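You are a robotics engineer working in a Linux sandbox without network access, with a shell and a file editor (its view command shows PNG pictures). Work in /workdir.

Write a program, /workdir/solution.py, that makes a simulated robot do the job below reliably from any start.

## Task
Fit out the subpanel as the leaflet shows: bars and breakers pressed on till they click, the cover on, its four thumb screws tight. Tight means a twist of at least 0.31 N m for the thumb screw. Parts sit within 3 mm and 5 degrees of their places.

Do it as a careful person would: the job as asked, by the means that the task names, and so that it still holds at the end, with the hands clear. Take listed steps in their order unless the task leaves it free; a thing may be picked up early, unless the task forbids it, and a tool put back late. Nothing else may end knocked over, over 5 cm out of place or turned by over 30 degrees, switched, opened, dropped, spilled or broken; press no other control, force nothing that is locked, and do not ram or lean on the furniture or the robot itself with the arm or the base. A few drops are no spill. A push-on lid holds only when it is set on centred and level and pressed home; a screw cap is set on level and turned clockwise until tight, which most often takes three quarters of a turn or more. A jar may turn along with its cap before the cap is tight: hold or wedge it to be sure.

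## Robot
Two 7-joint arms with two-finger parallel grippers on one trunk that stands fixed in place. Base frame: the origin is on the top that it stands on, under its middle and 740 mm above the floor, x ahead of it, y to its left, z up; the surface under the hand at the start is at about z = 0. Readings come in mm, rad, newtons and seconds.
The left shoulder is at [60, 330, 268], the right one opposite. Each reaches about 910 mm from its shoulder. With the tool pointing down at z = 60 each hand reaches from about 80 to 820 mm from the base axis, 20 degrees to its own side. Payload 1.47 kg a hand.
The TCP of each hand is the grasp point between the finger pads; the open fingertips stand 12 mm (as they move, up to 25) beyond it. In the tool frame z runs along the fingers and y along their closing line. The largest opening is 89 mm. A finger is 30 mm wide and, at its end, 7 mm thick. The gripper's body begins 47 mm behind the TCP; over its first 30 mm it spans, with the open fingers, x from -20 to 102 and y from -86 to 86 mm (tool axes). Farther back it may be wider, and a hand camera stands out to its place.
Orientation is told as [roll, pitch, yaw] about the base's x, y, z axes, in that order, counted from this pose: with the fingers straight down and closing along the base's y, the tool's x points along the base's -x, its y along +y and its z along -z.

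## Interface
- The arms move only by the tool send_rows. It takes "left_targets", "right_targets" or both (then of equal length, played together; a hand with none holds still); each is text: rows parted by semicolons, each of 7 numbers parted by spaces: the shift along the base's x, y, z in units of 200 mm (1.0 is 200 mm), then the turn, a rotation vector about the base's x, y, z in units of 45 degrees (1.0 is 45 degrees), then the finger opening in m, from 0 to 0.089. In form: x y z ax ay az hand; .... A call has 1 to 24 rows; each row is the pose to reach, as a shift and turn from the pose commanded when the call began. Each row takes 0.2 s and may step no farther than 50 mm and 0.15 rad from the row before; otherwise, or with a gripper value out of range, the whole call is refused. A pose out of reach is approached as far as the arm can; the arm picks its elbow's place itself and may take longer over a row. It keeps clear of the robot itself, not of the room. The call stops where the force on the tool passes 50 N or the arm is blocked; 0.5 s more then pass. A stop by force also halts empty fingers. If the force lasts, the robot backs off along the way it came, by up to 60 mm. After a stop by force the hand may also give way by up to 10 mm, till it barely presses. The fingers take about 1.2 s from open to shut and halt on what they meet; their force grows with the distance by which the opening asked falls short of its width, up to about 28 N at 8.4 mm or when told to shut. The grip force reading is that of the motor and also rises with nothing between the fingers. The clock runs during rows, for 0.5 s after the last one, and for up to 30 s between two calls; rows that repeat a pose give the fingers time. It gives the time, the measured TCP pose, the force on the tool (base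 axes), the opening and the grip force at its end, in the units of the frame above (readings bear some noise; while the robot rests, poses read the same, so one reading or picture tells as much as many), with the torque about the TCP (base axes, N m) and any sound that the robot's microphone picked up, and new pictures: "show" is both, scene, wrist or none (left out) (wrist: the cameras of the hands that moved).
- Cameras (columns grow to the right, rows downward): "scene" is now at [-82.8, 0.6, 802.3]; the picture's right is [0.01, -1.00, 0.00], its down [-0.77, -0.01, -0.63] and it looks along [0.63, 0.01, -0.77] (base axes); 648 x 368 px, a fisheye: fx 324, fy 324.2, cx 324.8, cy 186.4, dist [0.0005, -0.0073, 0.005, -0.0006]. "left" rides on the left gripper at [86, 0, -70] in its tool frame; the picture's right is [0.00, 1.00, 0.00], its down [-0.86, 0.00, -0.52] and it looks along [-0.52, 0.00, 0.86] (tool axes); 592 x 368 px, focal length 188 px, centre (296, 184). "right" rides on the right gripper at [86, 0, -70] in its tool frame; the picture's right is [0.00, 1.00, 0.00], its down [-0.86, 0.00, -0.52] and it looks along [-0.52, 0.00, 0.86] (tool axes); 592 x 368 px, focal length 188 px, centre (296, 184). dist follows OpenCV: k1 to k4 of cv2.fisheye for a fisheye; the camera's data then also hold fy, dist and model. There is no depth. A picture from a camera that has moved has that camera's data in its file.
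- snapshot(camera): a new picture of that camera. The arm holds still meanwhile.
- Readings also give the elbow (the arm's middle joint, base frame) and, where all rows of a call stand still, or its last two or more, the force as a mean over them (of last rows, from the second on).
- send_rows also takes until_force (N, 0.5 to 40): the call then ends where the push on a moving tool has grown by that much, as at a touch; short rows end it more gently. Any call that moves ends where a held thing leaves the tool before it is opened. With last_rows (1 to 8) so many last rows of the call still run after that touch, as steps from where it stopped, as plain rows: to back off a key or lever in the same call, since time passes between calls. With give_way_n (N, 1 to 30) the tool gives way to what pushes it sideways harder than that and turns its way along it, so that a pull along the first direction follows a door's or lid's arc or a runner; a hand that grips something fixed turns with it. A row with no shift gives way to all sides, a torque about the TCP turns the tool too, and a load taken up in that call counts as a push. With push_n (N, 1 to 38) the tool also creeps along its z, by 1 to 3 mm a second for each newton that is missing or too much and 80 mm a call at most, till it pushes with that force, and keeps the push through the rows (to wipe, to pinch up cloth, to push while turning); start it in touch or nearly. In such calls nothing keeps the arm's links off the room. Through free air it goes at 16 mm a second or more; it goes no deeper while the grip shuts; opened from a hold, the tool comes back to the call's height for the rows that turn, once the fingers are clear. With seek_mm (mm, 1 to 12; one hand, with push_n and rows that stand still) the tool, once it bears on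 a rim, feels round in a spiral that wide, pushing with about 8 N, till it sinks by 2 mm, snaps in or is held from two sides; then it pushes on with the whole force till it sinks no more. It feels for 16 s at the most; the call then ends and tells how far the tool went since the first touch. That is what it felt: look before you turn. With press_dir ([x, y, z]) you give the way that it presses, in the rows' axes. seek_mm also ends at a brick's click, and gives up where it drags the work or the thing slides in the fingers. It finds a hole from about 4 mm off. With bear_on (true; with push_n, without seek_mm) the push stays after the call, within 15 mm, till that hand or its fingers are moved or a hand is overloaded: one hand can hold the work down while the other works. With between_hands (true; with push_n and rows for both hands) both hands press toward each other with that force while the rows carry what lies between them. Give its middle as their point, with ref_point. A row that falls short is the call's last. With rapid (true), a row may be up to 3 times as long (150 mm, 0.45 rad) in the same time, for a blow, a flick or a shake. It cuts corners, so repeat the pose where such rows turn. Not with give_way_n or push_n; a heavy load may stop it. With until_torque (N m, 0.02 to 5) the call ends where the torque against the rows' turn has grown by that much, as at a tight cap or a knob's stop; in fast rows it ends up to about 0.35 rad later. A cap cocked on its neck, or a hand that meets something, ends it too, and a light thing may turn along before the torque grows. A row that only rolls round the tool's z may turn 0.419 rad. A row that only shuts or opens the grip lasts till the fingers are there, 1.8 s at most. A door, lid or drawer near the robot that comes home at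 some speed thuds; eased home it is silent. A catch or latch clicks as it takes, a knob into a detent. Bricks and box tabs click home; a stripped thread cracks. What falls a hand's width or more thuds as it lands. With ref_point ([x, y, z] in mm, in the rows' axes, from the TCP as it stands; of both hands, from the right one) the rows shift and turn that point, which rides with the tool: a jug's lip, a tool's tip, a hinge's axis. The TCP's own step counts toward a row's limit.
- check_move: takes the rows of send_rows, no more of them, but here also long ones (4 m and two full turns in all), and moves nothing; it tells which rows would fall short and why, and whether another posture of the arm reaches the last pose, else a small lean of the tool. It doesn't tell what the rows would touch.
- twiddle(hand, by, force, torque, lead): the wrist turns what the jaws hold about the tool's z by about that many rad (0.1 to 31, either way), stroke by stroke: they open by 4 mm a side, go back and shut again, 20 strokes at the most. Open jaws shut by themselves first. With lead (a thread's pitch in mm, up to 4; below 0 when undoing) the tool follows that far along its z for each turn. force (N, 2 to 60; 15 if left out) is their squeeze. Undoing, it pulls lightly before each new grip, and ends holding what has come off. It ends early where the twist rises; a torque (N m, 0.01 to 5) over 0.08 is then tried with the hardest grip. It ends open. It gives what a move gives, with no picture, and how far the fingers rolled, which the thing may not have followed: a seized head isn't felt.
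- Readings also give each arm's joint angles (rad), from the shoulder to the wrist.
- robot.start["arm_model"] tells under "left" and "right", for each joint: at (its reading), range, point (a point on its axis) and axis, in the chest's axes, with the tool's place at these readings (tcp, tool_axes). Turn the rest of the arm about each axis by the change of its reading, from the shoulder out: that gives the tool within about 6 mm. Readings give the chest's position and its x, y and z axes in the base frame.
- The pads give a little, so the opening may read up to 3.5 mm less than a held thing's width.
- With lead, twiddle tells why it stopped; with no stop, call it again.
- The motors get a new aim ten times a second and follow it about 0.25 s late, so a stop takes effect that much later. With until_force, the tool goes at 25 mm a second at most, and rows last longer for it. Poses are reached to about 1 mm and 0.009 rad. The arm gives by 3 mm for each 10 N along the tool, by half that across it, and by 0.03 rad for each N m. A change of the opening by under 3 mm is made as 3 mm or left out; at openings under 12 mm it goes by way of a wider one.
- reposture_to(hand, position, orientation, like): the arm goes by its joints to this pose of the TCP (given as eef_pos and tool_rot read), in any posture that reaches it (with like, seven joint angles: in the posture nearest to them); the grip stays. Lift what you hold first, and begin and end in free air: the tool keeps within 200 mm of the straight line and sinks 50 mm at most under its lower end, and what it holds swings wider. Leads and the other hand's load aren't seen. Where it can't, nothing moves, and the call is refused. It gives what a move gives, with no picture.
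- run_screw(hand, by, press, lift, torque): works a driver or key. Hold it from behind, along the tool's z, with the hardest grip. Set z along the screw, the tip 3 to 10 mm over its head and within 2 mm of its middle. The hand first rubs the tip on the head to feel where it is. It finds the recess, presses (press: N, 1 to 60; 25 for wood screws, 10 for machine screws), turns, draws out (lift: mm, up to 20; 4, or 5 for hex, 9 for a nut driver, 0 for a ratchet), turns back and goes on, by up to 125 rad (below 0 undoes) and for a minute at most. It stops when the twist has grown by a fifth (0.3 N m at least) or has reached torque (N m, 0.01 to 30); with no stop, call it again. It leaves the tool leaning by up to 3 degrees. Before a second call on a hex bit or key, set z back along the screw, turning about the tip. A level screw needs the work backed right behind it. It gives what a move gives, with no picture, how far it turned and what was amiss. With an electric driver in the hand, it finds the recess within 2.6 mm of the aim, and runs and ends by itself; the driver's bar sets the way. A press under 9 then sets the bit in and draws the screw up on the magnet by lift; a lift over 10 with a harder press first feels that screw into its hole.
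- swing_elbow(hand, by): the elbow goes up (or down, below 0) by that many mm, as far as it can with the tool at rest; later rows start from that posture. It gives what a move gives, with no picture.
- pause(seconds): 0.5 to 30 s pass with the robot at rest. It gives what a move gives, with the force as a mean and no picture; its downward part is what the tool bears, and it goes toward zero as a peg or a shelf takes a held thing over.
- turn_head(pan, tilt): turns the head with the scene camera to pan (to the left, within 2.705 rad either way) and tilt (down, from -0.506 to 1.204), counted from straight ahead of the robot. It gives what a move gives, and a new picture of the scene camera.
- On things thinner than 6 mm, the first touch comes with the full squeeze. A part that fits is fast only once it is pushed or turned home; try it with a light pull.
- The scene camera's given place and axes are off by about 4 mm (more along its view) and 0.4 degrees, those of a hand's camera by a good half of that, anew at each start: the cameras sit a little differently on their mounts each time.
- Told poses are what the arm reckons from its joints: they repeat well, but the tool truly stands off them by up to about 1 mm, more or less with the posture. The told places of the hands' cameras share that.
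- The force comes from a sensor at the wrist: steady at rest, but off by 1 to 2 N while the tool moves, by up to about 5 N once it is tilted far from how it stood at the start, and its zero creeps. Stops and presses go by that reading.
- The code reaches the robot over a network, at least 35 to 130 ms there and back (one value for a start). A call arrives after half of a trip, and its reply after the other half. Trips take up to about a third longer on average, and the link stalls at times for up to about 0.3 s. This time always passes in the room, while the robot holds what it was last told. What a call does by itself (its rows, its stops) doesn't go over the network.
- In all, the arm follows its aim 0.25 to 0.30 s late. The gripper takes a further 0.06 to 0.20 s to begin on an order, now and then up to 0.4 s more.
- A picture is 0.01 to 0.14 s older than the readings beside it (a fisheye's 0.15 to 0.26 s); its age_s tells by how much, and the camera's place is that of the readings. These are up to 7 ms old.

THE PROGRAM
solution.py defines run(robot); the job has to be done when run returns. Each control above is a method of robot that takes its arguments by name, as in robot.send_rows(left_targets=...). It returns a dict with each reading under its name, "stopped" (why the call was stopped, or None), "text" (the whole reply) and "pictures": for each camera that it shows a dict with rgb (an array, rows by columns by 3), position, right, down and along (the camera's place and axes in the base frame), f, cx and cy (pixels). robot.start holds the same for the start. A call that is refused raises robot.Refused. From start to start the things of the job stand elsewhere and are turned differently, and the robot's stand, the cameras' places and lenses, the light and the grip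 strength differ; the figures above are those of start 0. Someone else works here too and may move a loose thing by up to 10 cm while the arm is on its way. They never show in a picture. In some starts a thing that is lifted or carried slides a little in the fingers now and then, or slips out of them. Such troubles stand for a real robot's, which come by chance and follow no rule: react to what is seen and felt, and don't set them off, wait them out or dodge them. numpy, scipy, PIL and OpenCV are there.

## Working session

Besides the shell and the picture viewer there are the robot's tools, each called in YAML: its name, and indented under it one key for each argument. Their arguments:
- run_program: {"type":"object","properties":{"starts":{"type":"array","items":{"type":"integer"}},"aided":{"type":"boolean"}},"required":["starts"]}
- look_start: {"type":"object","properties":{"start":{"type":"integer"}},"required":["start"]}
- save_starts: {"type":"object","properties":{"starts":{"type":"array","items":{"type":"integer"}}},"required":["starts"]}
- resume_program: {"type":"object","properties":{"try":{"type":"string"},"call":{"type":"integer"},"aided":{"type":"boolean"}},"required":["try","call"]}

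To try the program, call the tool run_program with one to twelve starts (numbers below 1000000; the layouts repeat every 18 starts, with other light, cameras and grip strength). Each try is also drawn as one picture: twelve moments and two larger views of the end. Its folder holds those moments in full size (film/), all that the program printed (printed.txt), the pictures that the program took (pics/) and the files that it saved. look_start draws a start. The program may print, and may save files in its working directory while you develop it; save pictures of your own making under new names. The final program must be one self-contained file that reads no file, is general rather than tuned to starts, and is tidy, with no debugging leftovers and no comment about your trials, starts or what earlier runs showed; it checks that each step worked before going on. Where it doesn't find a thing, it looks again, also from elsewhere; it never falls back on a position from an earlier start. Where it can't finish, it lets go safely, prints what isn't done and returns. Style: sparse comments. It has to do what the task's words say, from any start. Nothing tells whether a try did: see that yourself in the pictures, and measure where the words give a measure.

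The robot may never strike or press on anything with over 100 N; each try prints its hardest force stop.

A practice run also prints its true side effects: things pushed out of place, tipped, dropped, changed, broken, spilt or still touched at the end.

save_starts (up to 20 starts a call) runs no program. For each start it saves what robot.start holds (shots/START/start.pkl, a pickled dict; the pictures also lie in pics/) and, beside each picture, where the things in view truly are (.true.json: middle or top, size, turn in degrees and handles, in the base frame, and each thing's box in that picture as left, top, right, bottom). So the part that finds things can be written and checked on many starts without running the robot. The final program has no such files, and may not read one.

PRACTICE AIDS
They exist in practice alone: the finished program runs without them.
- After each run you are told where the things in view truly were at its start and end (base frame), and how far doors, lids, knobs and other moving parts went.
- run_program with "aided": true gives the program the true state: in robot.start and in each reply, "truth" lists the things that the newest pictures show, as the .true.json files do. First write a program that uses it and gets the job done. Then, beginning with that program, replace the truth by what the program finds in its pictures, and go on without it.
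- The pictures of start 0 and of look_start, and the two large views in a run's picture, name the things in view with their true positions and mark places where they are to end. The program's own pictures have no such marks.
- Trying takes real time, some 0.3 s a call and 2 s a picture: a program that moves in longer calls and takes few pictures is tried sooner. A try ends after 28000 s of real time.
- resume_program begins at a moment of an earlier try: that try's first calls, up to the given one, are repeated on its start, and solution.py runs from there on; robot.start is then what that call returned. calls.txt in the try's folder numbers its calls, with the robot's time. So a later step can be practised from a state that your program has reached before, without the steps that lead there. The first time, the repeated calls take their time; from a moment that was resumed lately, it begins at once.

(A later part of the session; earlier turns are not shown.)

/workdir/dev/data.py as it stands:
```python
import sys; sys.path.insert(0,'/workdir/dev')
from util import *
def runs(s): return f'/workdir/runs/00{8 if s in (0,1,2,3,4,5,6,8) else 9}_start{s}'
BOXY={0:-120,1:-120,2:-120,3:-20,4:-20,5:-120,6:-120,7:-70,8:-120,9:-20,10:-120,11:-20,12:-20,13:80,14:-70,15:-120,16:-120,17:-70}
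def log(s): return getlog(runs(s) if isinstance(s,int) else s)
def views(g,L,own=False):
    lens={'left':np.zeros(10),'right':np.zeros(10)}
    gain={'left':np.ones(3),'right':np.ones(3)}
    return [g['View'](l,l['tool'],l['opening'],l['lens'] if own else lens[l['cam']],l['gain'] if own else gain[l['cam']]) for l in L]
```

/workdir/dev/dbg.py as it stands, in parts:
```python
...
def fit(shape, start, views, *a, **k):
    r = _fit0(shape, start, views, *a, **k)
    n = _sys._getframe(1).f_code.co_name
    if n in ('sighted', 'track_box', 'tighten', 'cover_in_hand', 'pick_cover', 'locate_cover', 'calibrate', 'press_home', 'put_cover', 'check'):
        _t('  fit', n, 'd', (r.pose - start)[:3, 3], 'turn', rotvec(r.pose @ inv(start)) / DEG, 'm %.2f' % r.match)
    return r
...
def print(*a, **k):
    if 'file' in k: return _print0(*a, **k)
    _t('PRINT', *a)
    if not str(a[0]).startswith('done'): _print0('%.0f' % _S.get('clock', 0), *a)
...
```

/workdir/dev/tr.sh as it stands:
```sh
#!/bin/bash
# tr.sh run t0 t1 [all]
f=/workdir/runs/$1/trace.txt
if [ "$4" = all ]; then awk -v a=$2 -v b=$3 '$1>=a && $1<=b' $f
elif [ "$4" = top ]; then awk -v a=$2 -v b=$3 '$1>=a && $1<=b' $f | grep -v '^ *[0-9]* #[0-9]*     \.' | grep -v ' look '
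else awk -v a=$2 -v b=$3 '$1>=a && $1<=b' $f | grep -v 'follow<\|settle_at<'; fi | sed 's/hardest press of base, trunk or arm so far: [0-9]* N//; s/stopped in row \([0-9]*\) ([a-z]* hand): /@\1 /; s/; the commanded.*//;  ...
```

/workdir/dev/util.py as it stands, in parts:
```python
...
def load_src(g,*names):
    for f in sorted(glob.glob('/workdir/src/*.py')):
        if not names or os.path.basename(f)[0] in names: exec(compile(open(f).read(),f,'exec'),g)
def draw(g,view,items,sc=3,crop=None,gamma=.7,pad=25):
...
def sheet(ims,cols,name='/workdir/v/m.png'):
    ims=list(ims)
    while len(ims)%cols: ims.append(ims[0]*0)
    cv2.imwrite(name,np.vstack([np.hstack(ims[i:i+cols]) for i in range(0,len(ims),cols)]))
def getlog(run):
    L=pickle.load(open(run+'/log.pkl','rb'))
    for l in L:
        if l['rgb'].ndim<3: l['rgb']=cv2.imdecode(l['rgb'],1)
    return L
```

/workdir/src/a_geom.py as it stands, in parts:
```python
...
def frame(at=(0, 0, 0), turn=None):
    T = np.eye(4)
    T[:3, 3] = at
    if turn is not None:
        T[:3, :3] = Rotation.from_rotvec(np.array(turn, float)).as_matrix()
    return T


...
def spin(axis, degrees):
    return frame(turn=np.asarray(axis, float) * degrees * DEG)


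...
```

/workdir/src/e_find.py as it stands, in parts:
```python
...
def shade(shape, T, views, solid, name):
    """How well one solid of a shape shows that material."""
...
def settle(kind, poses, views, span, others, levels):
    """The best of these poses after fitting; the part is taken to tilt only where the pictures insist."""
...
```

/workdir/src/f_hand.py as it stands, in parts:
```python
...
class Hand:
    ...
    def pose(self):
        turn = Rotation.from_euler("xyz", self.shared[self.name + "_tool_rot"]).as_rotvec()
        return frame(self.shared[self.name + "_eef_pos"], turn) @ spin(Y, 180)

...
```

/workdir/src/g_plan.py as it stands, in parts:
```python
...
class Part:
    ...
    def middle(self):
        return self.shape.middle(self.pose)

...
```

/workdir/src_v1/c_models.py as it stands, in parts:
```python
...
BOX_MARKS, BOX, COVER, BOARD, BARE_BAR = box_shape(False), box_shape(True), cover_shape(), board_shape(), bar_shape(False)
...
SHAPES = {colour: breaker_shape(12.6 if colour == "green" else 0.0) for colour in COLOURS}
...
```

View /workdir/v/m.png

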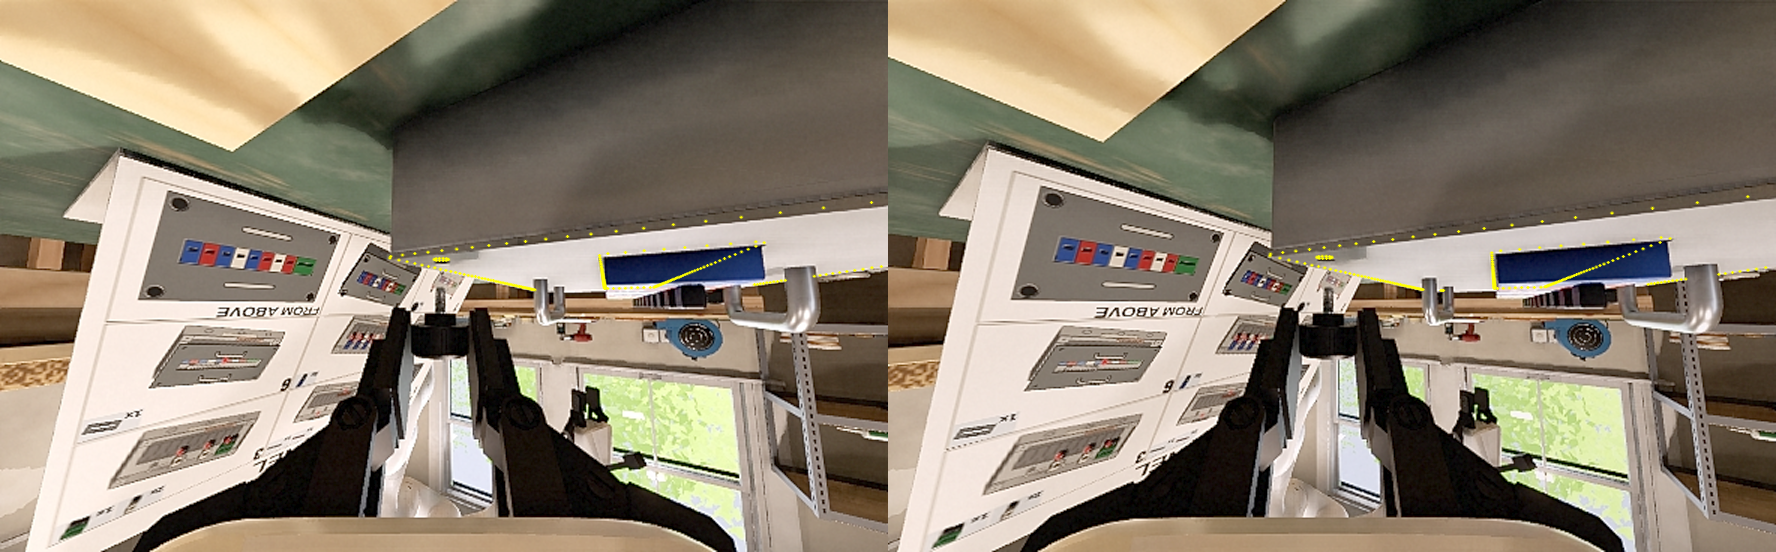

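```bash
cd /workdir && cat > dev/s2.py <<'EOF'
import sys; sys.path.insert(0,'/workdir/dev')
from data import *
load_src(globals())
ims=[]
for run in ('019_start14','019_start2','019_start16'):
    L=getlog('runs/'+run); S=pickle.load(open('runs/%s/states.pkl'%run,'rb'))
    k=[i for i,l in enumerate(L) if l['tag'].startswith('put')][0]; V=views(globals(),L[k+1:k+3],True)
    st=[s for s in S if s['call']<L[k]['call']][-1]
    tr=[x for x in L[k+1]['truth'] if x['name'].startswith('neu')][0]; print(tr['centre'],tr['yaw'],tr['size'])
    sh=SHAPES['silver']
    for flip in (90,-90):
        R=spin(Z,tr['yaw'])@spin(X,flip); guess=frame(np.array(tr['centre'])-sh.middle(R))@R
        known=[(BOX,st['box']),(BOARD,st['board'])]
        f=fit(BARE_BAR,guess,V,'xyc',(3,2,1.5,1.5)); g=settle('silver',[guess],V,16,known,[0])
        print('  bare %.2f'%f.match,sh.middle(f.pose),'settle %.2f'%g.match,sh.middle(g.pose),g.pose[:3,1],g.pose[:3,2],[round(shade(sh,g.pose,V,0,n),2) for n in ('copper','wood','mat')])
    for v in V: ims.append(draw(globals(),v,[(sh,g.pose)],3,(120,120)))
sheet(ims,6)
EOF
python3 dev/s2.py
```

```text
[612.0, 494.0, 46.0] -90.0 [92.0, 12.0, 12.0]
  bare 0.56 [611.42 492.92  46.  ] settle 0.50 [611.44 492.94  45.8 ] [-0.  0.  1.] [-1.   -0.09 -0.  ] [0.0, 0.0, 0.0]
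  bare 0.56 [611.42 492.92  46.  ] settle 0.50 [611.44 492.94  45.8 ] [-0.  0. -1.] [-1.   -0.09  0.  ] [0.0, 0.0, 0.0]
[462.0, 447.0, 6.0] -165.0 [92.0, 12.0, 12.0]
  bare 0.18 [461.97 447.     6.  ] settle 0.35 [450.44 443.21   6.4 ] [ 0.01 -0.07  1.  ] [ 0.31 -0.95 -0.07] [0.04, 0.22, 0.24]
  bare 0.18 [461.85 446.96   6.  ] settle 0.36 [450.46 443.22   6.41] [-0.01  0.07 -1.  ] [ 0.31 -0.95 -0.07] [0.04, 0.22, 0.24]
[480.0, 423.0, 6.0] -165.0 [92.0, 12.0, 12.0]
  bare 0.15 [480.58 422.21   6.  ] settle 0.31 [475.56 422.28   5.43] [-0.02  0.09  1.  ] [-0.21  0.97 -0.09] [0.0, 0.0, 0.5]
  bare 0.15 [480.57 422.21   6.  ] settle 0.31 [475.53 422.31   5.78] [ 0.01 -0.09 -1.  ] [-0.21  0.97 -0.09] [0.0, 0.0, 0.5]
```

View /workdir/v/m.png

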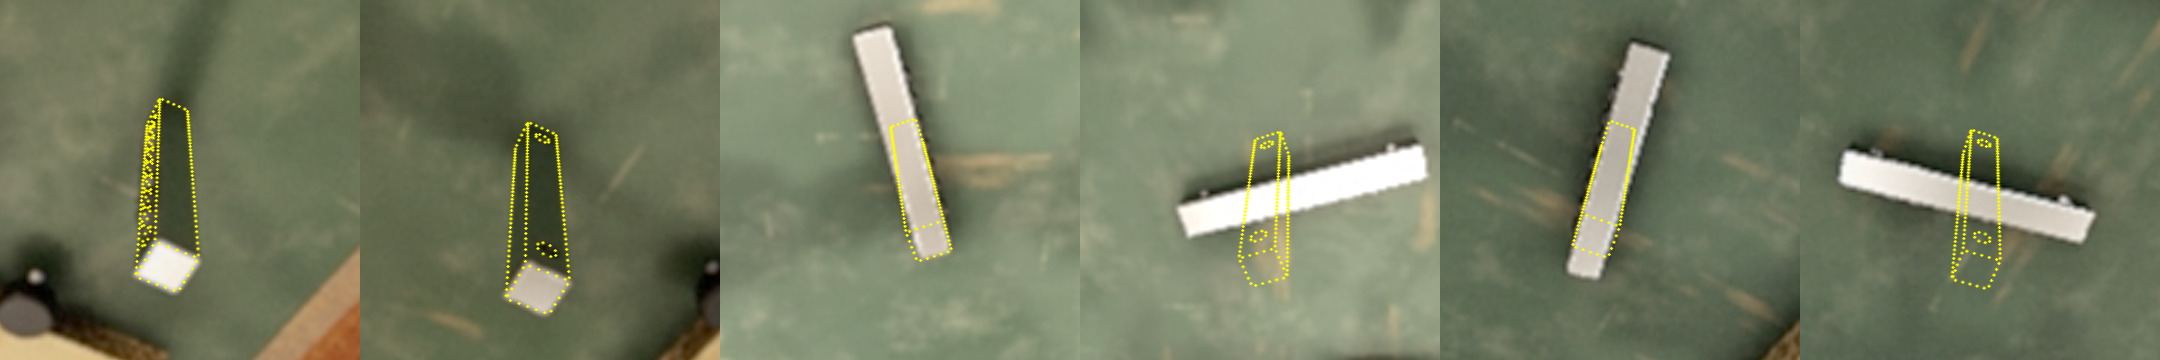

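```bash
cd /workdir && grep -B3 -A1 REFUSED runs/019_start16/trace.txt | cut -c1-230 | head -12; dev/tr.sh 019_start16 60 400 top | grep -v "fit \|  [a-z]* \[" | cut -c1-200 | head -40;  dev/tr.sh 019_start2 60 300 top | grep -v "fit \|  [a-z]* \[" | cut -c1-200 | head -20
```

```text
 513 #242    look 89 r view_from<hunt<locate
 516 #243     . r swing<travel<park<use [ 419.9 -469.2  280. ] ln [ 0. -0.] yaw -150 F [0.2 0.4 0.5] op 88.8 J [-21 -18   0 127   0  71 -51]
 518 #244     . l swing<travel<view_from<close_views [636.7 126.  327.8] ln [ 3. -2.] yaw 158 F [-0.5  0.5  0.2] op 88.8 J [ 33  30 -19  62   6  88  -6]
 518 #244   REFUSED reposture_to reposture_to was refused: it found no way there; nothing moved
 518 #244 PRINT silver: reposture_to was refused: it found no way there; nothing moved; trying again
--
 923 #439    look 183 r view_from<hunt<locate
 925 #440     . r swing<travel<park<use [ 420.4 -469.6  280.2] ln [-0. -0.] yaw -150 F [-0.5  0.8  0.2] op 88.8 J [-22 -18   1 127   0  71 -51]
 928 #441     . l swing<travel<view_from<close_views [637.3 128.4 329. ] ln [ 3. -2.] yaw 158 F [-1.   0.3 -0.2] op 88.8 J [ 32  30 -18  62   6  88  -6]
 928 #441   REFUSED reposture_to reposture_to was refused: it found no way there; nothing moved
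 928 #441 PRINT silver: reposture_to was refused: it found no way there; nothing moved; trying again
--
 69 #41 INSPECT silver [702.4 182.8 13.9] -> [708.4 184.4 6.6] tilt 84 yaw -8.5 cpu 1
 69 #41 PLAN none silver [708.4 184.4 6.6] tilt 84 yaw -8.5 cpu 1.0
 69 #41 PUSH silver
 69 #41 PLAN none silver [707 214.4 6.6] tilt 84 yaw -8.5 cpu 1.0
 69 #41 PLAN none silver [708.4 184.4 6.6] tilt 84 yaw -8.5 cpu 0.8
 69 #41 PLAN silver [708.4 184.4 6.6] tilt 84 yaw -8.5 -> [402.9 397.6 45.8] tilt 90 yaw 105.0 left cost 376 w 12 op 24 rel 22 g [25.1 31.4 5.8] leans 22 68 cpu 0.8
 106 #57 SURVEY cpu 9 board [519.7 198.4 0 ] tilt 0 yaw -1.6
 106 #57 silver [708.4 184.4 6.6] tilt 84 yaw -8.5
 106 #57 green [414.7 290.4 17.7] tilt 0 yaw -1.8
 106 #57 red [522.4 91 17.7] tilt 0 yaw -1.5
 106 #57 red [526.4 198.7 17.7] tilt 0 yaw -1.8
 106 #57 red [407.3 94.3 17.7] tilt 0 yaw -1.2
 106 #57 blue [528.3 252.5 17.7] tilt 0 yaw -1.9
 106 #57 blue [524.3 144.8 17.7] tilt 0 yaw -1.9
 106 #57 blue [411.7 220.7 17.7] tilt 0 yaw -2.1
 106 #57 white [530.5 306.3 17.7] tilt 0 yaw -1.7
 106 #57 white [409.4 157.5 17.7] tilt 0 yaw -1.7
 106 #57 screw [607.2 106.7 6.7] tilt 0 yaw 1.3
 106 #57 screw [609 166.3 6.7] tilt 0 yaw 0.2
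 106 #57 screw [611 225.5 6.7] tilt 0 yaw 0.1
 106 #57 screw [627 399 12.5] tilt 90 yaw -93.2
 106 #57 copper [646 61.7 15.7] tilt 20 yaw 0.1
 119 #61 INSPECT silver [702.7 184.1 7.2] -> [708.4 185.8 5.9] tilt 90 yaw 0.9 cpu 1
 119 #61 PLAN silver [708.4 185.8 5.9] tilt 90 yaw 0.9 -> [461.2 432.8 5.9] tilt 90 yaw -75.0 left cost 448 w 12 op 18 rel 22 g [ 24.5 -39.8 5.8] leans 15 15 cpu 1.1
 119 #61 PUSH silver
 119 #61 PLAN none silver [706.6 215.8 5.9] tilt 90 yaw 0.9 cpu 1.1
 119 #61 PLAN silver [710.3 155.9 5.9] tilt 90 yaw 0.9 -> [454.1 439.9 45.8] tilt 90 yaw 75.0 left cost 381 w 12 op 18 rel 22 g [24.9 4 5.8] leans 38 52 cpu 0.9
 119 #61 PLAN none silver [705.4 235.7 5.9] tilt 90 yaw 0.9 cpu 1.2
 119 #61 PLAN silver [711.5 135.9 5.9] tilt 90 yaw 0.9 -> [454.1 439.9 45.8] tilt 90 yaw 75.0 left cost 364 w 12 op 18 rel 22 g [24.9 4 5.8] leans 38 52 cpu 0.7
 119 #61 PLAN none silver [703.5 265.7 5.9] tilt 90 yaw 0.9 cpu 1.2
 119 #61 PLAN silver [713.3 106 5.9] tilt 90 yaw 0.9 -> [454.1 439.9 45.8] tilt 90 yaw 75.0 left cost 354 w 12 op 18 rel 22 g [25.2 17.7 5.8] leans 30 60 cpu 0.6
 119 #61 PLAN silver [701.1 305.6 5.9] tilt 90 yaw 0.9 -> [454.1 436.9 5.9] tilt 90 yaw -165.0 left cost 316 w 12 op 24 rel 22 g [23.6 43 5.8] leans 8 7 cpu 1.0
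 119 #61 PLAN silver [708.4 185.8 5.9] tilt 90 yaw 0.9 -> [480.6 412.8 5.9] tilt 90 yaw -75.0 left cost 448 w 12 op 18 rel 22 g [ 24.5 -39.8 5.8] leans 15 15 cpu 1.2
 119 #61 PLAN silver [708.4 185.8 5.9] tilt 90 yaw 0.9 -> [393.9 399 45.8] tilt 90 yaw 90.0 left cost 319 w 12 op 24 rel 22 g [25.1 31.4 5.8] leans 22 68 cpu 0.8
 160 #73 INSPECT silver [695.3 305.3 5.9] -> [700.8 304.9 5.9] tilt 90 yaw 4.8 cpu 1
 160 #73 PLAN silver [700.8 304.9 5.9] tilt 90 yaw 4.8 -> [454.1 436.9 5.9] tilt 90 yaw -165.0 left cost 279 w 12 op 24 rel 22 g [23.6 43 5.8] leans 7 7 cpu 0.9
 160 #73 PUSH silver
 160 #73 PLAN silver [698.9 334.8 5.9] tilt 90 yaw 4.8 -> [458.2 444 5.9] tilt 90 yaw 105.0 left cost 255 w 12 op 24 rel 22 g [23.6 9 5.8] leans 7 8 cpu 0.9
 160 #73 PLAN none silver [702.6 274.9 5.9] tilt 90 yaw 4.8 cpu 1.1
 160 #73 PLAN silver [697.7 354.8 5.9] tilt 90 yaw 4.8 -> [461.2 444 5.9] tilt 90 yaw 75.0 left cost 270 w 12 op 24 rel 22 g [23.6 -8 5.8] leans 7 8 cpu 0.9
 73 #43 INSPECT silver [699.3 361.2 6.2] -> [704.8 363.4 7.9] tilt 99 yaw -148.6 cpu 1
 73 #43 PLAN silver [704.8 363.4 7.9] tilt 99 yaw -148.6 -> [461 453.1 5.9] tilt 90 yaw 105.0 left cost 229 w 12 op 24 rel 22 g [ 22.2 -34 5.8] leans 9 0 cpu 1.3
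 100 #55 in_hand d [-0.2 0 0 ] turn [0 0.1 0 ] m 0.59
 114 #65 INSPECT silver [462.5 447.5 5.9] -> [461.1 452.2 5.9] tilt 90 yaw -81.4 cpu 1
 114 #65 PLAN silver [461.1 452.2 5.9] tilt 90 yaw -81.4 -> [545.4 452.5 45.8] tilt 90 yaw 150.0 left cost 148 w 12 op 24 rel 22 g [24.9 -4 5.8] leans 38 52 cpu 0.7
 142 #79 in_hand d [0.4 0 0 ] turn [0 0.3 0 ] m 0.55
 159 #90 INSPECT silver [542.5 447.5 45.8] -> None cpu 2
 159 #90 HUNT silver
 172 #98 SURVEY cpu 13 board [522.5 207.2 0 ] tilt 0 yaw 7.0
 172 #98 green [402.1 280.7 17.7] tilt 0 yaw 6.9
 172 #98 red [540.3 100.4 17.7] tilt 0 yaw 6.9
 172 #98 red [425.7 86.2 17.7] tilt 0 yaw 6.7
 172 #98 red [527.3 207.4 17.7] tilt 0 yaw 6.8
 172 #98 blue [533.8 153.8 17.7] tilt 0 yaw 6.9
 172 #98 blue [410.2 211.7 17.7] tilt 0 yaw 6.9
 172 #98 blue [520.7 261.3 17.7] tilt 0 yaw 6.8
 172 #98 white [514.2 314.5 17.7] tilt 0 yaw 7.1
 172 #98 white [418 148.7 17.7] tilt 0 yaw 6.5
 172 #98 screw [608.2 247.6 6.7] tilt 0 yaw 2.0
 172 #98 screw [600.9 307.3 6.7] tilt 0 yaw 2.5
```

```bash
cd /workdir && wc -l src/*.py dev/*.py && cat dev/build.sh
```

```text
   124 src/a_geom.py
    95 src/b_shape.py
   142 src/c_models.py
   195 src/d_view.py
   284 src/e_find.py
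   214 src/f_hand.py
   207 src/g_plan.py
   617 src/h_job.py
    18 dev/a.py
    31 dev/ba.py
    48 dev/base.py
    17 dev/c1.py
    11 dev/c2.py
    34 dev/c3.py
    17 dev/c4.py
    31 dev/c5.py
    14 dev/c6.py
    12 dev/c7.py
     9 dev/crop.py
     9 dev/data.py
    97 dev/dbg.py
     9 dev/e1.py
    24 dev/e2.py
    40 dev/e3.py
    21 dev/g1.py
    20 dev/k1.py
    10 dev/k2.py
    12 dev/k3.py
    16 dev/k4.py
    13 dev/l1.py
    16 dev/leaf.py
    26 dev/m1.py
    32 dev/m2.py
    44 dev/m3.py
    34 dev/meas.py
    11 dev/mont.py
    12 dev/ortho.py
    41 dev/p1.py
    15 dev/p2.py
    14 dev/p3.py
    27 dev/p4.py
    25 dev/p5.py
    14 dev/p6.py
    17 dev/p7.py
    12 dev/p8.py
    28 dev/s1.py
    17 dev/s2.py
    10 dev/sub.py
    45 dev/t1.py
    45 dev/t2.py
    23 dev/t3.py
    23 dev/t4.py
    81 dev/t5.py
    21 dev/t6.py
    23 dev/t7.py
    18 dev/t8.py
    39 dev/tri.py
    28 dev/util.py
  3132 total
#!/bin/bash
# build.sh [extra dev files]
cd /workdir; cat src/*.py "$@" > solution.py; python3 -m py_compile solution.py
```

```bash
cd /workdir && cat src/a_geom.py src/b_shape.py src/c_models.py
```

```text
"""Fits out the subpanel: bars, breakers, cover and thumb screws, in the leaflet's order."""
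import itertools
from contextlib import suppress
from copy import copy
from functools import cache, cached_property, partial
from typing import NamedTuple

import cv2
import numpy as np
from scipy.spatial.transform import Rotation

X, Y, Z = np.eye(3)
DEG = np.pi / 180


# ---------------------------------------------------------------- frames (4x4, mm)

def frame(at=(0, 0, 0), turn=None):
    T = np.eye(4)
    T[:3, 3] = at
    if turn is not None:
        T[:3, :3] = Rotation.from_rotvec(np.array(turn, float)).as_matrix()
    return T


def shift(x=0.0, y=0.0, z=0.0):
    return frame((x, y, z))


def spin(axis, degrees):
    return frame(turn=np.asarray(axis, float) * degrees * DEG)


def inv(T):
    out = np.eye(4)
    out[:3, :3] = T[:3, :3].T
    out[:3, 3] = -T[:3, :3].T @ T[:3, 3]
    return out


def apply(T, points):
    return np.asarray(points, float) @ T[:3, :3].T + T[:3, 3]


def unit(v):
    v = np.asarray(v, float)
    return v / np.maximum(np.linalg.norm(v, axis=-1, keepdims=True), 1e-9)


def norm(v):
    return float(np.linalg.norm(v))


def rotvec(T):
    return Rotation.from_matrix(T[:3, :3]).as_rotvec()


def heading(v):
    return np.arctan2(v[1], v[0]) / DEG


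def angle(u, v):
    return np.arccos(np.clip(unit(u) @ unit(v), -1, 1)) / DEG


def blend(u, v, radians):
    """u turned toward v, which is square to it."""
    radians = np.asarray(radians)[..., None]
    return u * np.cos(radians) + v * np.sin(radians)


def turn_about(axis, u, v):
    return np.arctan2(dot(np.cross(u, v), axis), dot(u, v))


def corner(a, b, opposite):
    """A triangle's angle between its sides a and b."""
    return np.arccos(np.clip((a ** 2 + b ** 2 - opposite ** 2) / (2 * a * b), -1, 1))


def wrap(degrees, period=360):
    return (degrees + period / 2) % period - period / 2


def about(T, point, turn):
    """T turned by the frame `turn` about a point of the room."""
    return frame(point) @ turn @ frame(-np.asarray(point, float)) @ T


def axes(at, y, z):
    T = frame(at)
    z = unit(z)
    y = unit(y - z * (y @ z))
    T[:3, :3] = np.column_stack([np.cross(y, z), y, z])
    return T


def pointing_down(at, yaw=0.0):
    return frame(at) @ spin(Z, yaw) @ spin(Y, 180)


def tip_reach(opening):
    """How far the fingertips stand beyond the TCP."""
    return float(np.interp(opening, [0, 12, 25, 44, 60, 75, 89], [24.4, 25.2, 25.3, 23.9, 21.2, 17.3, 12.3]))


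def ramp(x, low, high):
    return np.clip((x - low) / (high - low), 0, 1)


def dot(a, b):
    return (a * b).sum(-1)


def corners(low, high):
    return np.array(list(itertools.product(*zip(low, high))), float)


def surface(low, high, step):
    """Points on the faces of a block."""
    lines = [np.linspace(a, b, int(np.ceil((b - a) / step)) + 1) for a, b in zip(low, high)]
    grid = np.stack(np.meshgrid(*lines), -1).reshape(-1, 3)
    return grid[((grid == low) | (grid == high)).any(1)]


# ---------------------------------------------------------------- shapes

class Shape:
    """Convex solids and drawn lines, with points along their edges."""

    def __init__(self, step=3.0):
        self.step = step
        self.solids = []
        self.hulls = []
        self.balls = np.zeros((0, 4))
        self.rows = np.zeros((0, 17))

    def line(self, a, b, one=Z, other=Z, sharp=True, dark=(0, 0, 0), weight=1.0):
        """An edge between two faces; `dark` points to its darker side, where that is known."""
        a, b = np.array(a, float), np.array(b, float)
        n = max(1, int(norm(b - a) / self.step + 0.37))
        points = a + (np.arange(n)[:, None] + 0.5) / n * (b - a)
        rest = np.concatenate([unit(b - a), one, other, dark, [sharp, weight]])
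        self.rows = np.vstack([self.rows, np.hstack([points, np.tile(rest, (n, 1))])])

    def hole(self, x, y, z, radius, sides=12, weight=1.0, normal=Z):
        ring = np.column_stack([circle(x, y, radius / np.cos(np.pi / sides), sides), np.full(sides, z)])
        for a, b in zip(ring, np.roll(ring, -1, 0)):
            self.line(a, b, normal, normal, dark=unit([x, y, z] - (a + b) / 2), weight=weight)

    def prism(self, outline, z0, z1, smooth=False, place=np.eye(4), edges="top side foot", weight=1.0):
        outline = np.array(outline, float)
        low = apply(place, np.column_stack([outline, np.full(len(outline), z0)]))
        high = apply(place, np.column_stack([outline, np.full(len(outline), z1)]))
        up = place[:3, 2]
        sides = unit(np.cross(np.roll(low, -1, 0) - low, up))
        normals = np.vstack([sides, up, -up])
        self.solids.append((normals, (normals * np.vstack([low, high[:1], low[:1]])).sum(1)))
        self.hulls.append(np.vstack([low, high]))
        middle = self.hulls[-1].mean(0)
        self.balls = np.vstack([self.balls, [*middle, np.linalg.norm(self.hulls[-1] - middle, axis=1).max()]])
        for i, side in enumerate(sides):
            j = (i + 1) % len(sides)
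            if "top" in edges:
                self.line(high[i], high[j], side, up, weight=weight)
            if "foot" in edges:
                self.line(low[i], low[j], side, -up, weight=weight)
            if "side" in edges:
                self.line(low[j], high[j], side, sides[j], sharp=not smooth, weight=weight)

    def block(self, low, high, **more):
        (x0, y0, z0), (x1, y1, z1) = low, high
        self.prism([(x0, y0), (x1, y0), (x1, y1), (x0, y1)], z0, z1, **more)

    def rod(self, x, y, radius, z0, z1, sides=16, **more):
        self.prism(circle(x, y, radius * (1 + (np.pi / sides) ** 2 / 3), sides), z0, z1, smooth=True, **more)

    def holds(self, points, margin=0.0):
        return np.any([(points @ normals.T < offsets + margin).all(1) for normals, offsets in self.solids], 0)

    def hides(self, eye, points, margin=0.0):
        """Which points lie behind or inside a solid, seen from `eye`; all in the shape's frame."""
        hidden = np.zeros(len(points), bool)
        far = np.linalg.norm(eye - points, axis=1)
        rays = (eye - points) / far[:, None]
        to_eye = eye - self.balls[:, :3]
        passing = (to_eye ** 2).sum(1) - (rays @ to_eye.T) ** 2 < (self.balls[:, 3] + margin) ** 2
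        for k in np.flatnonzero(passing.any(0)):
            (normals, offsets), some = self.solids[k], passing[:, k]
            rate = rays[some] @ normals.T
            t = (offsets + margin - points[some] @ normals.T) / np.where(rate == 0, 1e-12, rate)
            hidden[some] |= np.where(rate < 0, t, 0).max(1).clip(0) < np.minimum(np.where(rate >= 0, t, 1e9).min(1), far[some])
        return hidden

    def seen(self, eye):
        """The edge points that show from `eye`."""
        rays = unit(eye - self.rows[:, :3])
        one, other = (rays * self.rows[:, 6:9]).sum(1), (rays * self.rows[:, 9:12]).sum(1)
        shown = (one * other < 0) | ((one > 0.05) & (other > 0.05) & (self.rows[:, 15] > 0))
        index = np.flatnonzero(shown)
        return index[~self.hides(eye, self.rows[index, :3] + 0.3 * rays[index], -0.15)]

    @cached_property
    def points(self):
        return np.vstack(self.hulls)

    def middle(self, T):
        return apply(T, (self.points.min(0) + self.points.max(0)) / 2)


def circle(x, y, radius, sides):
    a = np.arange(sides) * 2 * np.pi / sides
    return np.column_stack([x + radius * np.cos(a), y + radius * np.sin(a)])



def resting(shape, turn):
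    """The shape turned that way and standing on z = 0."""
    return shift(z=-apply(turn, shape.points)[:, 2].min()) @ turn

# ---------------------------------------------------------------- the kit

BOARD_TOP = 18.0
BOARD_HALF = np.array([163.0, 128.0])
BOARD_HOLES = [(90.0, y) for y in (-90.0, -30.0, 30.0, 90.0)]
BOX_TOP = 55.4
BOX_HALF = np.array([100.0, 165.0])
SCREW_HOLES = [(83.0, -148.0), (-83.0, -148.0), (83.0, 148.0), (-83.0, 148.0)]
SLOT_PITCH = 25.4
SLOT_FLOOR = 12.4
BREAKER_SEAT = 14.2
BAR_SEAT = 29.6
BAR_TOP = 12.1
SCREW_REST = 51.0
BAR_PLACES = {"silver": (-72.0, 45.0), "copper": (74.0, -45.0)}
BREAKER_TOP = 55.6
SHANK = 11.0
COVER_THICK = 2.5
HANDLE = np.array([61.5, 45.5, 35.0])

# The leaflet's steps 3 to 5: colour and slot number (the double breaker spans slots 1 and 2).
BREAKER_STEPS = [("white", 7), ("white", 4), ("green", 1.5),
                 ("red", 3), ("red", 5), ("red", 9),
                 ("blue", 6), ("blue", 8), ("blue", 10)]


def dark_outline(shape, first):
    """Marks the edges from row `first` on as the outline of something dark."""
    rows = shape.rows[first:]
    rows[:, 12:15] = -unit(rows[:, 6:9] + rows[:, 9:12])
    rows[:, 15] = 0


def box_shape(rim):
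    s = Shape(4)
    for x, y in SCREW_HOLES:
        s.hole(x, y, BOX_TOP, 2.75, weight=2)
        a, b = np.sign([x, y])
        s.block(*np.sort([(69 * a, 134 * b, 4), (97 * a, 162 * b, BOX_TOP)], 0), edges="")
        if rim:
            s.line((69 * a, 134 * b, BOX_TOP), (69 * a, 160 * b, BOX_TOP))
            s.line((69 * a, 134 * b, BOX_TOP), (95 * a, 134 * b, BOX_TOP))
    for a in (1, -1):
        s.block(*np.sort([(97 * a, -162, 0), (99.7 * a, 162, BOX_TOP)], 0), edges="")
        s.block(*np.sort([(-97, 162 * a, 0), (97, 164.6 * a, BOX_TOP)], 0), edges="")
        if rim:
            s.line((99.7 * a, -160, BOX_TOP), (99.7 * a, 160, BOX_TOP), a * X, Z, sharp=False, weight=0.3)
            s.line((-95, 164.6 * a, BOX_TOP), (95, 164.6 * a, BOX_TOP), a * Y, Z, sharp=False, weight=0.3)
    first = len(s.rows)
    for (x, y), end in itertools.product(BAR_PLACES.values(), (-36, 36)):
        s.rod(x, y + end, 6.7, 4.4, BAR_SEAT)
    s.block((-40.7, -130.7, 4.4), (40.7, 130.7, SLOT_FLOOR), edges="foot", weight=0.5)
    for a in (1, -1):
        s.block(*np.sort([(38.5 * a, -130.7, SLOT_FLOOR), (40.7 * a, 130.7, 20)], 0), edges="")
        s.line((40.7 * a, -130, 20), (40.7 * a, 130, 20), a * X, Z, weight=0.5)
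        s.line((-38, 130.7 * a, SLOT_FLOOR), (38, 130.7 * a, SLOT_FLOOR), a * Y, Z, weight=0.5)
    dark_outline(s, first)
    return s


def breaker_shape(wide):
    s = Shape(2.5)
    s.block((-36.5, -10.2 - wide, 0), (36.5, 10.2 + wide, 11), edges="side foot")
    s.block((-36.6, -12.2 - wide, 11), (36.6, 12.2 + wide, 39.8), edges="top side foot")
    dark_outline(s, 0)
    s.block((-21.8, -12.2 - wide, 39.8), (21.8, 12.2 + wide, BREAKER_TOP), weight=1.5)
    first = len(s.rows)
    s.block((2.4, -5.6 - wide, BREAKER_TOP), (8.6, 5.6 + wide, 64.5), weight=1.5)
    dark_outline(s, first)
    return s


def bar_shape(holes=True):
    s = Shape(2.5)
    s.block((-5.9, -45.8, 0), (5.9, 45.8, 11.6))
    if not holes:
        return s
    for y in (-36, 36):
        s.hole(0, y, 11.6, 2.7, 8)
        s.hole(0, y, 0, 2.7, 8, normal=-Z)
    for y in np.arange(-27, 28, 9):
        first = len(s.rows)
        s.hole(0, y, 12.1, 2.95, 8, weight=0.5)
        s.rows[first:, 12:15] = 0
    return s


def screw_shape():
    s = Shape(2.5)
    s.rod(0, 0, 12.55, 15.7, 26.8, sides=24)
    s.rod(0, 0, 11.0, 26.8, 28.2, sides=24, edges="top")
    s.rod(0, 0, 5.8, 11, 15.7, edges="side foot")
    dark_outline(s, 0)
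    s.rod(0, 0, 2.5, 0, 11, sides=10, edges="side foot")
    return s


def cover_shape():
    s = Shape(6)
    for low, high in (((-100, -165), (-23, 165)), ((23, -165), (100, 165)), ((-23, -165), (23, -128)), ((-23, 128), (23, 165))):
        s.block((*low, 0), (*high, COVER_THICK), edges="")
    for x, y in ((100, 165), (23, 128)):
        ring = [(x, y, COVER_THICK), (-x, y, COVER_THICK), (-x, -y, COVER_THICK), (x, -y, COVER_THICK)]
        for i in range(4):
            s.line(ring[i - 1], ring[i])
    first = len(s.rows)
    for x, y in SCREW_HOLES:
        s.hole(x, y, COVER_THICK, 3.1)
    s.rows[first:, 12:15] = 0
    for a in (1, -1):
        s.rod(0, 0, 4, -HANDLE[1], HANDLE[1], place=shift(a * HANDLE[0], 0, HANDLE[2]) @ spin(X, 90), edges="", sides=8)
        for b in (1, -1):
            s.rod(a * HANDLE[0], b * HANDLE[1], 4, COVER_THICK, HANDLE[2], edges="", sides=8)
    return s


def board_shape():
    s = Shape(8)
    s.block((*-BOARD_HALF, 0), (*BOARD_HALF, BOARD_TOP - 0.3), edges="top")
    for x, y in BOARD_HOLES:
        s.hole(x, y, BOARD_TOP - 0.3, 2.8, 8)
    return s


def hole_shape():
    s = Shape(1.5)
    s.hole(0, 0, BOX_TOP + COVER_THICK - SCREW_REST, 2.9)
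    return s


COVER_HOLE = hole_shape()
BOX_MARKS, BOX, COVER, BOARD, BARE_BAR = box_shape(False), box_shape(True), cover_shape(), board_shape(), bar_shape(False)
COLOURS = ("green", "red", "blue", "white")
SHAPES = {colour: breaker_shape(12.6 if colour == "green" else 0.0) for colour in COLOURS}
SHAPES |= {metal: bar_shape() for metal in BAR_PLACES} | {"screw": screw_shape()}



def stand_height(x):
    """The leaflet's stand rises toward the robot; nothing is planned under this slope."""
    return np.clip((340 - x) * 1.2, 0, 280)
```

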